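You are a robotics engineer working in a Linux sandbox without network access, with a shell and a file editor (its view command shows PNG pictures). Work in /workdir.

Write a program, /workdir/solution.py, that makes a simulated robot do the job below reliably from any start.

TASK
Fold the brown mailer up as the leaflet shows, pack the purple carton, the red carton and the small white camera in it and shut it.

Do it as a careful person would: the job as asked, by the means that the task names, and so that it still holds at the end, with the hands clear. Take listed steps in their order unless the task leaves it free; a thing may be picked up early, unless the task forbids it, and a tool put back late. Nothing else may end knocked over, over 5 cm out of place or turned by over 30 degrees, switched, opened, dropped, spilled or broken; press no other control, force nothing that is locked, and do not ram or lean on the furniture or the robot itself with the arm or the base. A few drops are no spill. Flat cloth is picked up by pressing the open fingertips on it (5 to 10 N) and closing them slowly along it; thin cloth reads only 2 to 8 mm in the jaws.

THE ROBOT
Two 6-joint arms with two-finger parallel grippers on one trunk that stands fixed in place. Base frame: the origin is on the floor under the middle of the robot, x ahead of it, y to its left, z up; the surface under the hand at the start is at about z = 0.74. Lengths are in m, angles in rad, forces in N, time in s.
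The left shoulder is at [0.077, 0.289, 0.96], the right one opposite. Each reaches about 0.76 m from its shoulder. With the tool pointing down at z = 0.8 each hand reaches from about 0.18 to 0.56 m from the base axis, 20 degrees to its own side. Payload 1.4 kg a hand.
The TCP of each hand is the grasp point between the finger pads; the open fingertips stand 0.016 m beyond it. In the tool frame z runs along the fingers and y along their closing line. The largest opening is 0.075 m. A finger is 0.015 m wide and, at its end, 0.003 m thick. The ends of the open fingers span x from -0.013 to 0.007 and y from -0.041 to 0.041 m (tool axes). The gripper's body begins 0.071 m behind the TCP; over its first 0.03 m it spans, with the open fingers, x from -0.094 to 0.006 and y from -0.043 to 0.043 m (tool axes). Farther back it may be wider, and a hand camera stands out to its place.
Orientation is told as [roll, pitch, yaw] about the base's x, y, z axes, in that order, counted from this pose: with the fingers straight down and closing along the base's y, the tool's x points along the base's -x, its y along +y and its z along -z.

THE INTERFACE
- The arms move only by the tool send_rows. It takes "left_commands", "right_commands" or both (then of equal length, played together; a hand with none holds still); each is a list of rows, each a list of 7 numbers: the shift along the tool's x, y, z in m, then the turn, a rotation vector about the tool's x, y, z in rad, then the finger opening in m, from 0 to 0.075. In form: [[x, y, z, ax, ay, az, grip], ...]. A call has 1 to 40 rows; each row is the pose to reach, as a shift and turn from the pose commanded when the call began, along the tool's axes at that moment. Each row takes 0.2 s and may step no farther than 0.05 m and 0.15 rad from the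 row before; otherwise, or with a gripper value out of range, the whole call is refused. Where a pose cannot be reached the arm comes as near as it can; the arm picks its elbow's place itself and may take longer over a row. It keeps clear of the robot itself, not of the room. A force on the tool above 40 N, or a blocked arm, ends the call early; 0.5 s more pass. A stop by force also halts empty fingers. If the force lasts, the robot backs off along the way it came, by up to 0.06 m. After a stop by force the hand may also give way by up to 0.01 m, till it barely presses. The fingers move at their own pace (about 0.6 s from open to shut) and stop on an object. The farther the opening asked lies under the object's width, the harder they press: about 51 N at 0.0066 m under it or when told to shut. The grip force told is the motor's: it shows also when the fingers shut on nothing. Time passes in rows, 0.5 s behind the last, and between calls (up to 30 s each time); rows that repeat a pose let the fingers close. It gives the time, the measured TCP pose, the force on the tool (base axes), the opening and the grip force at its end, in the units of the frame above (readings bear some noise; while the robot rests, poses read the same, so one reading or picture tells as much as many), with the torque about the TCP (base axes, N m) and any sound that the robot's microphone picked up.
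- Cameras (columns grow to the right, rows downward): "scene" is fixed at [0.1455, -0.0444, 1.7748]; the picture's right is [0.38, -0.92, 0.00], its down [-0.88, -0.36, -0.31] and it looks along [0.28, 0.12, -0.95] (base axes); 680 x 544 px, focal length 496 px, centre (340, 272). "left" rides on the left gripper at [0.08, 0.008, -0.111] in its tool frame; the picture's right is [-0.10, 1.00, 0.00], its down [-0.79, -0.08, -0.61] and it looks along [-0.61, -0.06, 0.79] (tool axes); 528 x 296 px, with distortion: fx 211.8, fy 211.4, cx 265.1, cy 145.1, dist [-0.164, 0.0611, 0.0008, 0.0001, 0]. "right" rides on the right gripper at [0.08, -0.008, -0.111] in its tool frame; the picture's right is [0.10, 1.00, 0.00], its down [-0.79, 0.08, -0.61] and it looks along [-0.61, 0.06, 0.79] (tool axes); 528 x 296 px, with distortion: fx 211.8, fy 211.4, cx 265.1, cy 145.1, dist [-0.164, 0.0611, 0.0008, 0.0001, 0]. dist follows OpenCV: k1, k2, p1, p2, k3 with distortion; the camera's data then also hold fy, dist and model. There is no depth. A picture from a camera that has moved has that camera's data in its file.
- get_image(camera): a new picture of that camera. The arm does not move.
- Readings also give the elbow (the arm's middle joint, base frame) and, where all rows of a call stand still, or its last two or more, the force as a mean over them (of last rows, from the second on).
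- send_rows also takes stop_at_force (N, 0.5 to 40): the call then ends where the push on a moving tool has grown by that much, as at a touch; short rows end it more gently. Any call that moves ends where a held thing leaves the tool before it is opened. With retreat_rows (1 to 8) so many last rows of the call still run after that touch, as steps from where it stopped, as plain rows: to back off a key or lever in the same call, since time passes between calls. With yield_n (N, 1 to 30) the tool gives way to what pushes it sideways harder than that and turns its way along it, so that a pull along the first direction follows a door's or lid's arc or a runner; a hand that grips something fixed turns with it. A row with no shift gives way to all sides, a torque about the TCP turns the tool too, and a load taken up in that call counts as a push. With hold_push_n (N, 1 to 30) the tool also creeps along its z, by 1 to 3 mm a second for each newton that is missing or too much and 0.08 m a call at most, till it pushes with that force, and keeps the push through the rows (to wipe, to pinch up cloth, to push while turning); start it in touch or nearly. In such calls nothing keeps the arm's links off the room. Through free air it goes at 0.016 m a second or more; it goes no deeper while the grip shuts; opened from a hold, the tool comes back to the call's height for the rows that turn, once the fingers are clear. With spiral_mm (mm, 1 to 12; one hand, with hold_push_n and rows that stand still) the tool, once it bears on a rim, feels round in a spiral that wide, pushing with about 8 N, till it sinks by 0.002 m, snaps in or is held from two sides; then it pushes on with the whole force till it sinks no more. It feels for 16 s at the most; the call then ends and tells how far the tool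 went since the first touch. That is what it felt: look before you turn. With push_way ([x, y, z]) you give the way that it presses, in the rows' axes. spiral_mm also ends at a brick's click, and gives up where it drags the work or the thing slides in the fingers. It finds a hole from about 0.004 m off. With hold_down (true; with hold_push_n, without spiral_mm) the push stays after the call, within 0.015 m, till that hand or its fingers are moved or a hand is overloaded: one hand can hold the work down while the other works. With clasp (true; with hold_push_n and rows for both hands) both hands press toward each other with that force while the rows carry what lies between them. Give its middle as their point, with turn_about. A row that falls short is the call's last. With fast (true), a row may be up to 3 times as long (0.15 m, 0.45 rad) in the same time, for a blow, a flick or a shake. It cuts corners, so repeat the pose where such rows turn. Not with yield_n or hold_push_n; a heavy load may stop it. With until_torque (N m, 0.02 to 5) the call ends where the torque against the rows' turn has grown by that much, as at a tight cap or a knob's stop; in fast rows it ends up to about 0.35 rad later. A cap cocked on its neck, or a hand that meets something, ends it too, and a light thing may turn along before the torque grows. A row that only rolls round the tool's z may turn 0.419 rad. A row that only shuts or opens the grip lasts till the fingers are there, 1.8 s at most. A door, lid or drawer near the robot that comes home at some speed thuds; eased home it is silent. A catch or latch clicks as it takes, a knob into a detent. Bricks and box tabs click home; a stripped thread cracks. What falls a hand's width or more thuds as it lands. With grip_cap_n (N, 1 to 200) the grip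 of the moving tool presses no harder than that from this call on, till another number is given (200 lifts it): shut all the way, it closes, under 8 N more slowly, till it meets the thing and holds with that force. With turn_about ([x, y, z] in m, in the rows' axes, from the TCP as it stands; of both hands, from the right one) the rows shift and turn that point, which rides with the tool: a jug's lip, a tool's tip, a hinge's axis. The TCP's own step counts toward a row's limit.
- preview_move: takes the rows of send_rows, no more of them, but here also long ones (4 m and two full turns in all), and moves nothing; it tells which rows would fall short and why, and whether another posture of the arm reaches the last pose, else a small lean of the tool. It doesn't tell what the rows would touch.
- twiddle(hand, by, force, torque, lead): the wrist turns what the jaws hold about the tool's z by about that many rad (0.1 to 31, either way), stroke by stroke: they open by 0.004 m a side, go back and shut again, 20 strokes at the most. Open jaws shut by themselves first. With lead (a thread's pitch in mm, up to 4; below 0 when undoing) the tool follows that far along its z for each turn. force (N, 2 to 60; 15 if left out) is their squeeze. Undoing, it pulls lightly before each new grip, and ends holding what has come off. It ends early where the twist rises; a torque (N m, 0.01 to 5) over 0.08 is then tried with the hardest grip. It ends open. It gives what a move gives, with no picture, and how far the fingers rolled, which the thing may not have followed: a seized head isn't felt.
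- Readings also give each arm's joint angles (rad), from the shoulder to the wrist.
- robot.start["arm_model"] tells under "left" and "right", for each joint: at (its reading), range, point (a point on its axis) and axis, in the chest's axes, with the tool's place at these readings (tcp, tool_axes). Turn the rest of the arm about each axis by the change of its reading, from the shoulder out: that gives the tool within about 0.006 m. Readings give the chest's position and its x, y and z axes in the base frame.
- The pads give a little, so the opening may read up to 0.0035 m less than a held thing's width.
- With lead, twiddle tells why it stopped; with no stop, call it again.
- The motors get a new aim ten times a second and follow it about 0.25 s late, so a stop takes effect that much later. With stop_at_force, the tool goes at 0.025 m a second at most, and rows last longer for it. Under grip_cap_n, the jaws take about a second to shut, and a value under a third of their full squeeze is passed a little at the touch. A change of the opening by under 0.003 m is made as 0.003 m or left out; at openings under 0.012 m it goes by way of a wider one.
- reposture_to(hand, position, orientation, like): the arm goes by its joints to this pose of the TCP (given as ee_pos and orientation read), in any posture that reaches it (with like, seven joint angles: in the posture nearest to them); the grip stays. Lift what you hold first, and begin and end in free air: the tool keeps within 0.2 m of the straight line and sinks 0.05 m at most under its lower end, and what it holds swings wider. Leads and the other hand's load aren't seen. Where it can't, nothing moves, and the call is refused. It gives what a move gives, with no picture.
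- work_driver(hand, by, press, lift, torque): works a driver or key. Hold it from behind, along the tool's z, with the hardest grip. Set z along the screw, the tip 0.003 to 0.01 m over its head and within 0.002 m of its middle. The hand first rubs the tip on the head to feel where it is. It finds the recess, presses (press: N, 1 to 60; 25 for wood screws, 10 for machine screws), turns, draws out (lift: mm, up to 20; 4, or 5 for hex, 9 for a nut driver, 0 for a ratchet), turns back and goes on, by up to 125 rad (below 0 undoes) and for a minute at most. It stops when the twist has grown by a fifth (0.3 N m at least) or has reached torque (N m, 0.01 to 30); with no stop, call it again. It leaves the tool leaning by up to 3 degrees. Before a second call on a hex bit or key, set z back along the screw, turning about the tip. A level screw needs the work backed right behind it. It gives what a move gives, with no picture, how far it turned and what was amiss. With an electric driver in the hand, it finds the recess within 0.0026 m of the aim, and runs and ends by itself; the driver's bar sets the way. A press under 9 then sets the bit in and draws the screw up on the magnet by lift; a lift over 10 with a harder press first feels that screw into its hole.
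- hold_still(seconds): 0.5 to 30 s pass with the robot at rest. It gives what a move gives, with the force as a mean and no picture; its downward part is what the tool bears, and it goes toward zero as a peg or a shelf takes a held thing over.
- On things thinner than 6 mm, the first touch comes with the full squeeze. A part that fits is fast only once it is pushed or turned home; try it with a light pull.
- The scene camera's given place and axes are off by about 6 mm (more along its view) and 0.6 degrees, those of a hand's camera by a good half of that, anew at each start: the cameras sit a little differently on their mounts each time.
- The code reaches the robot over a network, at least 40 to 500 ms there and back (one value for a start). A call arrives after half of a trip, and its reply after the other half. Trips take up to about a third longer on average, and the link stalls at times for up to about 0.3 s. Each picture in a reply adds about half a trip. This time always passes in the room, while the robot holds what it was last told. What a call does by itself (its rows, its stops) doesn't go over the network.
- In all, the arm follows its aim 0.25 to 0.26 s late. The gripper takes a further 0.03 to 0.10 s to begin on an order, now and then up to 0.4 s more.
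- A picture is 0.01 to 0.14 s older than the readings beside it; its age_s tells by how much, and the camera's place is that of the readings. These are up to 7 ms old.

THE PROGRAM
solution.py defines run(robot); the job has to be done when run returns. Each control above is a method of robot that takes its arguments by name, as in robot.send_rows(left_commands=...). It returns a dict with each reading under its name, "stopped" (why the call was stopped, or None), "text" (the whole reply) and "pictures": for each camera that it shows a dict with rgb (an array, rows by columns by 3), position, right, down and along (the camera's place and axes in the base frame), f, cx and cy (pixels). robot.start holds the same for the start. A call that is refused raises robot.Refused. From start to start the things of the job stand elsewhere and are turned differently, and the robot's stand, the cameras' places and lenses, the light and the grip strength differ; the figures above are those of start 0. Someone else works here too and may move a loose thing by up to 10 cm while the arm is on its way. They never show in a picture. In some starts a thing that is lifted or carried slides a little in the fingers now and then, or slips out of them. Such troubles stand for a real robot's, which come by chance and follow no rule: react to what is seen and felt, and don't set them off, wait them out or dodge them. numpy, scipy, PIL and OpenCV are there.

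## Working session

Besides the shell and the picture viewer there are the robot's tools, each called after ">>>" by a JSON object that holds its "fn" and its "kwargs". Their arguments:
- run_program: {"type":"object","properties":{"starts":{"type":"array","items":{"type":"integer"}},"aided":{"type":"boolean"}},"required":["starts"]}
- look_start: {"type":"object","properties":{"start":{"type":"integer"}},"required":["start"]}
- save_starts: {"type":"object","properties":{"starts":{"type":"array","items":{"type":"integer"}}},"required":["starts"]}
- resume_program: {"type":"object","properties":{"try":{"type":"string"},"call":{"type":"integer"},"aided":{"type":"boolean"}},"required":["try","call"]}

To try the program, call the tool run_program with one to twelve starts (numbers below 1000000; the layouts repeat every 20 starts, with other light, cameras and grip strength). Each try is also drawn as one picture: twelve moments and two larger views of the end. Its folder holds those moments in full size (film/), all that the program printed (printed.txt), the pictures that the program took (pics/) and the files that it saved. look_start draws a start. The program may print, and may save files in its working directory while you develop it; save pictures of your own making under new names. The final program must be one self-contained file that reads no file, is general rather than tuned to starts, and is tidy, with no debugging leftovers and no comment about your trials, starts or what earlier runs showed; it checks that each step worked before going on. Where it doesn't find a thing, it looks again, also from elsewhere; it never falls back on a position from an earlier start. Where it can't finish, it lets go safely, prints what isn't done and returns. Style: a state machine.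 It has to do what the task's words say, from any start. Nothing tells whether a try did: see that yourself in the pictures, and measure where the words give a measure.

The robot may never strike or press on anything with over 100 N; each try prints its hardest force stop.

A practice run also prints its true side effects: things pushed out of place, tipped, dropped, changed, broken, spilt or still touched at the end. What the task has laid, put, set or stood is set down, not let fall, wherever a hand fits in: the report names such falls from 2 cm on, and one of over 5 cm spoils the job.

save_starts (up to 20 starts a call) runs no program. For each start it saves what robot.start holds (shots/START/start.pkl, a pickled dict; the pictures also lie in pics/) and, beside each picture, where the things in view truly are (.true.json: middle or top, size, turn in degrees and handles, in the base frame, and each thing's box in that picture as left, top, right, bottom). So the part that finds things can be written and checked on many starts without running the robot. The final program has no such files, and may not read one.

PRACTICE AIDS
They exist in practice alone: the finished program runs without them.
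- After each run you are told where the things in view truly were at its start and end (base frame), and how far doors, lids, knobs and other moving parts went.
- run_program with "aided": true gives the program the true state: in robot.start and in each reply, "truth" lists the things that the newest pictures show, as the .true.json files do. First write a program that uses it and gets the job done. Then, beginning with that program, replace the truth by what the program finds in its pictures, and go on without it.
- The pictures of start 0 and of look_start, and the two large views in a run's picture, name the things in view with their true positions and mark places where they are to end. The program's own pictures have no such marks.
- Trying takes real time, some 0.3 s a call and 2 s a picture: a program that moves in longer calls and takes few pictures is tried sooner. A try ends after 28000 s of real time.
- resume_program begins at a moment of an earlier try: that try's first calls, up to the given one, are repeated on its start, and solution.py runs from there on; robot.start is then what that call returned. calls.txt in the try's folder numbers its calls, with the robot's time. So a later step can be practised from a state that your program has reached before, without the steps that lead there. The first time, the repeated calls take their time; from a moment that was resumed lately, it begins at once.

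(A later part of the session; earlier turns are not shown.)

```bash
cd /workdir && wc -l src/* dev/*.py | tail -60
```

```text
    57 src/c_model.py
   255 src/d_calib.py
    97 src/e_cell.py
   361 src/f_steps.py
    99 src/g_pack.py
   101 src/h_lid.py
   247 src/i_job.py
    88 dev/dbg.py
    17 dev/e1.py
    33 dev/e10.py
    38 dev/e11.py
    17 dev/e12.py
     6 dev/e13.py
    10 dev/e14.py
    10 dev/e15.py
    22 dev/e16.py
    11 dev/e17.py
     7 dev/e18.py
    14 dev/e19.py
    13 dev/e2.py
    10 dev/e20.py
    11 dev/e21.py
    58 dev/e22.py
    21 dev/e23.py
    14 dev/e24.py
    16 dev/e25.py
    12 dev/e26.py
    46 dev/e27.py
    26 dev/e28.py
    20 dev/e29.py
    37 dev/e3.py
    26 dev/e30.py
     1 dev/e31.py
     6 dev/e32.py
    15 dev/e33.py
    43 dev/e4.py
    22 dev/e5.py
    32 dev/e6.py
     6 dev/e7.py
    24 dev/e8.py
    27 dev/e9.py
     5 dev/ed.py
    78 dev/fitflat.py
    82 dev/go.py
    14 dev/grasps.py
    16 dev/layouts.py
    28 dev/lib0.py
   118 dev/lib1.py
    33 dev/mailer.py
    28 dev/mont.py
    11 dev/r1.py
     3 dev/r2.py
     9 dev/r3.py
     8 dev/r4.py
   194 dev/rep.py
    18 dev/sag.py
    47 dev/st.py
    18 dev/top.py
    18 dev/vis.py
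  3034 total
```

```bash
cd /workdir && cat src/a_base.py src/b_arms.py src/c_model.py
```

```text
import re
from collections import Counter
from itertools import product
from typing import NamedTuple, Sequence

import cv2
import numpy as np
from scipy.ndimage import map_coordinates
from scipy.optimize import least_squares
from scipy.spatial.transform import Rotation

DEG = np.pi / 180
MM = 0.001
TABLE = 0.74
SIDES = {"left": 1, "right": -1}
DOWN = np.diag([-1.0, 1.0, -1.0])       # tool axes with the fingers straight down
JOINTS = [0, 1, 3, 4, 5, 6]             # the readings list a dummy joint at index 2


class Trouble(Exception):
    """A step did not work out."""


class Slipped(Trouble):
    """What a hand carried has left its fingers."""


# ---------------------------------------------------------------- geometry

def rot(vector):
    return cv2.Rodrigues(np.asarray(vector, float))[0]


def rotvec(matrix):
    return Rotation.from_matrix(matrix).as_rotvec()


def rot_z(angle):
    return rot([0, 0, angle])


def unit(vector):
    vector = np.asarray(vector, float)
    return vector / np.linalg.norm(vector)


def pose(position=(0, 0, 0), axes=np.eye(3)):
    matrix = np.eye(4)
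    matrix[:3, :3], matrix[:3, 3] = axes, position
    return matrix


def nudge(six):
    """The pose made of a shift and a rotation vector."""
    return pose(six[:3], rot(six[3:]))


def gap(a, b):
    """Shift and turn from pose a to pose b, in a's axes."""
    return np.r_[a[:3, :3].T @ (b[:3, 3] - a[:3, 3]), rotvec(a[:3, :3].T @ b[:3, :3])]


def inverse(a):
    return pose(-a[:3, :3].T @ a[:3, 3], a[:3, :3].T)


def carry(a, points):
    return np.asarray(points, float) @ a[:3, :3].T + a[:3, 3]


def read_pose(reply, side):
    axes = Rotation.from_euler("xyz", reply[side + "_orientation"]).as_matrix() @ DOWN
    return pose(reply[side + "_ee_pos"], axes)


class Chain:
    """Kinematics of one arm."""

    def __init__(self, model, chest):
        self.at = np.array(model["at"])[JOINTS]
        self.range = np.array(model["range"])[JOINTS]
        self.points = np.array(model["point"])[JOINTS] + chest
        self.axes = np.array([unit(model["axis"][j]) for j in JOINTS])
        u, _, v = np.linalg.svd(np.array(model["tool_axes"]).T)
        self.tool = pose(np.array(model["tcp"]) + chest, u @ v)

    def links(self, q):
        frame, frames = np.eye(4), []
        for point, axis, angle in zip(self.points, self.axes, q - self.at):
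            turn = rot(axis * angle)
            frame = frame @ pose(point - turn @ point, turn)
            frames.append(frame)
        return np.array(frames)

    def forward(self, q):
        return self.links(q)[-1] @ self.tool

    def jacobian(self, q):
        frames = self.links(q)
        tool = frames[-1] @ self.tool
        axes = np.einsum("nij,nj->ni", frames[:, :3, :3], self.axes)
        points = np.einsum("nij,nj->ni", frames[:, :3, :3], self.points) + frames[:, :3, 3]
        return tool, np.vstack([np.cross(axes, tool[:3, 3] - points).T, axes.T])

    def solve(self, target, q):
        """Joint angles for a tool pose, found from q on; None if there are none."""
        q = np.array(q, float)
        for _ in range(60):
            tool, jac = self.jacobian(q)
            error = np.r_[target[:3, 3] - tool[:3, 3], tool[:3, :3] @ gap(tool, target)[3:]]
            if np.linalg.norm(error) < 1e-4:
                return q
            step = np.linalg.solve(jac.T @ jac + 1e-5 * np.eye(6), jac.T @ error)
            q += step * min(1, 0.4 / np.abs(step).max())
        return None

    def margin(self, q):
        return np.minimum(q - self.range[:, 0], self.range[:, 1] - q).min()


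# ---------------------------------------------------------------- arms

FRICTION = np.array([0.005, 0.014, 0.010, 0.008, 0.008, 0.009])     # a motor trails its command by this
PLAY = np.array([0.0026, 0.0005, 0.0007, 0.0019, 0.0024, 0.0017])   # and the joint its motor by this
STIFFNESS = np.array([80, 80, 80, 10, 10, 10]) / 1.1                # of the joints, in N m per rad
CAMERA_ARM = np.array([*product((72, 102), (-20, 20), (-136, -106)), *product((0, 25, 50), (-12, 12), (-140, -125))]) * MM


def off_shelf(tool):
    """How far a hand's camera is from the shelf that the arms stand on."""
    x, _, z = carry(tool, CAMERA_ARM).T
    return np.hypot(np.maximum(x - 0.17, 0), np.maximum(z - 0.855, 0)).min()


class Step(NamedTuple):
    """One row of a move."""

    command: np.ndarray
    aim: np.ndarray
    heading: np.ndarray
    grip: float
    push: np.ndarray
    leg: int            # the way point that it leads to


class Hand:
    """One arm, with what is known of the errors in its readings and of its friction."""

    def __init__(self, side, start):
        self.side, self.sign = side, SIDES[side]
        self.chain = Chain(start["arm_model"][side], np.array([0, 0, 0.96]))
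        self.offset = np.zeros(6)       # true joint angles less their readings
        self.mount = np.zeros(6)        # error of the camera's given place
        self.heading = np.zeros(6)      # the way each joint last moved
        self.trim = np.zeros(6)         # what is added to the command of joints that have stuck short
        self.grip = 0.075
        self.push = np.zeros(6)         # the force and torque that the tool is told to exert
        self.read(start)
        self.command, self.aim = self.told, self.joints

    def read(self, reply):
        self.told = read_pose(reply, self.side)
        self.joints = np.array(reply[self.side + "_joint angles"])[JOINTS]
        self.force = np.array(reply[self.side + "_ft_force"])
        self.width = reply[self.side + "_grip_width"]

    def restart(self):
        """The command is now where the hand stands."""
        self.command, self.aim, self.heading, self.push = self.told, self.joints, np.zeros(6), np.zeros(6)

    def bend(self, joints, heading):
        """What play, and the hand's weight on the wrist, add to the motors' angles."""
        frames = self.chain.links(joints)
        weight_at = 0.55 * carry(frames[4], self.chain.points[5]) + 0.45 * carry(frames[5] @ self.chain.tool, [-0.03, 0, -0.1])
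        lever = weight_at - carry(frames[3], self.chain.points[3])
        torque = np.cross(lever, [0, 0, -15.0]) @ frames[3, :3, :3] @ self.chain.axes[3]
        return np.array([0, 0, 0, 0.011 * torque, 0, 0]) - PLAY * heading

    def true(self, joints, heading):
        return self.chain.forward(joints + self.bend(joints, heading) + self.offset)

    @property
    def pose(self):
        return self.true(self.joints, self.heading)

    @property
    def goal(self):
        return self.true(self.aim, self.heading)

    def reaches(self, target):
        q = self.chain.solve(target, self.aim)
        return q is not None and self.chain.margin(q - self.offset) > 0.08 and q[2] > 0.48      # the elbow is not yet straight

    def plan(self, targets):
        """Joint aims and commands for way points; a command leads its aim by the friction and the push."""
        heading, steps = self.heading, []
        before = self.aim + self.bend(self.aim, heading) + self.offset
        for target, opening, push, leg in targets:
            q = self.chain.solve(target, before)
            if q is None or self.chain.margin(q - self.offset) < 0.04:
                raise Trouble(f"the {self.side} hand cannot reach {target[:3, 3].round(3)}")
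            heading = np.clip(heading + (q - before) / 0.002, -1, 1)
            aim, before = q - self.offset - self.bend(q, heading), q
            give = self.chain.jacobian(q)[1].T @ push / STIFFNESS
            for share in np.linspace(1, 0, 21):
                command = self.chain.forward(aim + FRICTION * heading + self.trim + share * give)
                if off_shelf(command) > 0.003:
                    break
            steps.append(Step(command, aim, heading, opening, push, leg))
        return steps


class Arms:
    """Moves the hands along true poses in the base frame."""

    def __init__(self, robot):
        self.robot = robot
        self.hands = {side: Hand(side, robot.start) for side in SIDES}
        self.reply = robot.start
        self.clicks = 0

    def take(self, reply):
        self.reply = reply
        self.clicks += str(reply.get("heard")).count("click")
        for hand in self.hands.values():
            hand.read(reply)
        return reply

    def anchor(self, hand, command=None):
        """Make the commanded pose a known one: the one given or else, in free air, where the hand stands."""
        known = hand.told if command is None else command
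        angles = Rotation.from_matrix(known[:3, :3] @ DOWN).as_euler("xyz")
        self.take(self.robot.reposture_to(hand=hand.side, position=known[:3, 3].tolist(), orientation=angles.tolist()))
        if command is None:
            hand.restart()
        hand.command = known

    @staticmethod
    def rows(paths, speed):
        """For each hand, the true pose, opening, push and way point number of every row."""
        last = {hand: (hand.goal, hand.grip, hand.push) for hand in paths}
        rows = {hand: [] for hand in paths}
        for leg in range(max(len(path) for path in paths.values())):
            ends = {hand: path[min(leg, len(path) - 1)] for hand, path in paths.items()}
            spans = {hand: gap(last[hand][0], ends[hand][0]) for hand in paths}
            count = max(max(np.linalg.norm(span[:3]) / (0.2 * speed), np.linalg.norm(span[3:]) / min(0.13, 1.5 * speed))
                        for span in spans.values())
            count = max(count, *(np.linalg.norm(ends[hand][2] - last[hand][2]) / 4 for hand in paths))
            count = max(1, int(np.ceil(count - 0.02)))
            for hand, span in spans.items():
                (start, opening, push), end = last[hand], ends[hand]
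                rows[hand] += [(start @ nudge(span * f), opening + f * (end[1] - opening), push + f * (end[2] - push), leg)
                               for f in np.arange(1, count + 1) / count]
            last = ends
        return rows

    def move(self, paths, speed=0.2, rest=0, carrying=False, **options):
        """paths: hand -> list of (pose, opening, push). A move that is stopped is taken up again, unless that recurs."""
        bumps = 0
        for _ in range(5):
            pressing = {hand: [(hand.goal, hand.grip, hand.push)] for hand in self.hands.values() if hand.push.any()}
            plans = self.within_limits({hand: hand.plan(rows) for hand, rows in self.rows(paths, speed).items()})
            stopped, leg = self.play({hand: plan + plan[-1:] * rest for hand, plan in plans.items()}, options)
            if not stopped:
                return
            if "left the tool" not in stopped:      # card that gives way in the jaws is taken for a loss
                bumps += 1
            elif carrying:
                raise Slipped("a thing has slipped out of the fingers")
            if bumps > 1:
                break
            paths = {**pressing, **{hand: path[min(leg, len(path) - 1):] for hand, path in paths.items()}}
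        raise Trouble(f"a move was {stopped}")

    def play(self, plans, options):
        """Send the rows. Returns why they were stopped, if they were, and on the way to which way point."""
        for first in range(0, len(next(iter(plans.values()))), 40):
            parts = {hand: plan[first:first + 40] for hand, plan in plans.items()}
            commands = {hand.side + "_commands": [[*gap(hand.command, step.command).tolist(), float(np.clip(step.grip, 0, 0.075))]
                                                  for step in part] for hand, part in parts.items()}
            reply = self.take(self.robot.send_rows(**commands, **options))
            short = next((f"cut short at {reply[key]}" for key in reply if "out of reach" in key), None)
            stopped = reply["stopped"] or short
            row = re.search(r"row (\d+)", stopped or "")
            for hand, part in parts.items():
                done = [Step(hand.command, hand.aim, hand.heading, hand.grip, hand.push, part[0].leg), *part]
                index = min(int(row[1]), len(part)) if row else len(part)
                hand.command, hand.aim, hand.heading, hand.grip, hand.push, _ = done[index - (stopped is short is not None)]
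            if reply["stopped"]:
                for hand in self.hands.values():
                    hand.restart()
            elif short:
                for hand in plans:
                    self.anchor(hand, hand.command)
            if stopped:
                self.log("STOP", stopped[:110])
                return stopped, done[index].leg
        return None, None

    def log(self, *words):
        pass

    def settle(self, hand, target):
        """Bring a hand in free air to a pose, opening and push more closely than the joints' friction lets one move."""
        self.move({hand: [target]}, 0.06)
        for _ in range(3):
            miss = np.linalg.norm(gap(hand.pose, target[0])[:3])
            self.log('settle', round(miss / MM, 1))
            if miss < 0.002:
                break
            short = hand.aim - hand.joints
            hand.aim, hand.trim = hand.joints, np.where(short * hand.heading > 0, hand.trim + short, 0)
            self.move({hand: [target]}, 0.06)
        hand.trim = np.zeros(6)

    def look(self, camera):
        return View(self.robot.get_image(camera=camera)["pictures"][camera], self.hands.get(camera))

    @staticmethod
    def within_limits(plans):
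        """Split the rows that step farther than a row may."""
        result = {hand: [] for hand in plans}
        before = {hand: hand.command for hand in plans}
        for steps in zip(*plans.values()):
            spans = [gap(before[hand], step.command) for hand, step in zip(plans, steps)]
            count = 1 + int(max(max(np.linalg.norm(s[:3]) / 0.049, np.linalg.norm(s[3:]) / 0.148) for s in spans))
            for hand, step, span in zip(plans, steps, spans):
                result[hand] += [step._replace(command=before[hand] @ nudge(span * (i + 1) / count)) for i in range(count)]
                before[hand] = step.command
        return result


# ---------------------------------------------------------------- the mailer

CARD = 2.6      # thickness; the mailer's measures are in mm


def corner(centre, radius, first, last):
    return [(centre[0] + radius * np.cos(a), centre[1] + radius * np.sin(a)) for a in np.radians(np.linspace(first, last, 5))]


def cut_panels():
    """The flat blank: u runs towards the lid, v to the left.

    Each panel has its parent, a point and the axis of its crease, and an outline that starts with the crease.
    """
    panels = {
        "base": (None, (0, 0), (0, 0), [(-61.5, -103.5), (61.5, -103.5), (61.5, 103.5), (-61.5, 103.5)]),
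        "front": ("base", (-61.5, 0), (0, 1),
                  [(-61.5, -99.7), (-61.5, 99.7), (-132, 99.7), *corner((-132, 0), 10, 90, -90), (-132, -99.7)]),
        "back": ("base", (61.5, 0), (0, -1), [(61.5, 99.7), (61.5, -99.7), (132.5, -99.7), (132.5, 99.7)]),
        "lid": ("back", (132.5, 0), (0, -1), [(132.5, 92), (132.5, -92), (252, -92), (252, 92)]),
        "tuck": ("lid", (252, 0), (0, -1),
                 [(252, 88), (252, -88), *corner((297, -68), 20, -90, 0), *corner((297, 68), 20, 0, 90)]),
    }
    for side, sign in SIDES.items():
        for name, parent, crease, outline in [
            ("front ear", "front", 99.7, [(-130.5, 99.7), (-64.5, 99.7), (-64.5, 156), (-116, 156), (-130.5, 130)]),
            ("back ear", "back", 99.7, [(64.5, 99.7), (130.5, 99.7), (130.5, 130), (116, 156), (64.5, 156)]),
            ("outer", "base", 103.5, [(-61.5, 103.5), (61.5, 103.5), (61.5, 174.5), (-61.5, 174.5)]),
            ("top", side + " outer", 174.5, [(-58, 174.5), (58, 174.5), (58, 181.5), (-58, 181.5)]),
            ("inner", side + " top", 181.5, [(-58, 181.5), (58, 181.5), (56, 250), (-56, 250)]),
            ("wing", "lid", 92, [(134, 92), (245, 92), (225, 153), (187, 153), (168, 143), (152, 128), (140, 111)]),
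        ]:
            outline = [(u, sign * v) for u, v in outline]
            if sign < 0:
                outline = outline[1::-1] + outline[:1:-1]
            panels[f"{side} {name}"] = (parent, (0, sign * crease), (sign, 0), outline)
    return {name: (parent, np.array([*point, CARD / 2]) * MM, np.array([*axis, 0.0]), np.array(outline) * MM)
            for name, (parent, point, axis, outline) in panels.items()}


PANELS = cut_panels()


def panel_frames(base, angles):
    """For each panel, the pose that takes it from its place in the flat blank to the base frame."""
    frames = {"base": base}
    for name, (parent, point, axis, _) in PANELS.items():
        if parent:
            turn = rot(axis * angles.get(name, 0.0) * DEG)
            frames[name] = frames[parent] @ pose(point - turn @ point, turn)
    return frames


def on_table(x, y, yaw):
    return pose([x, y, TABLE], rot_z(yaw))
```

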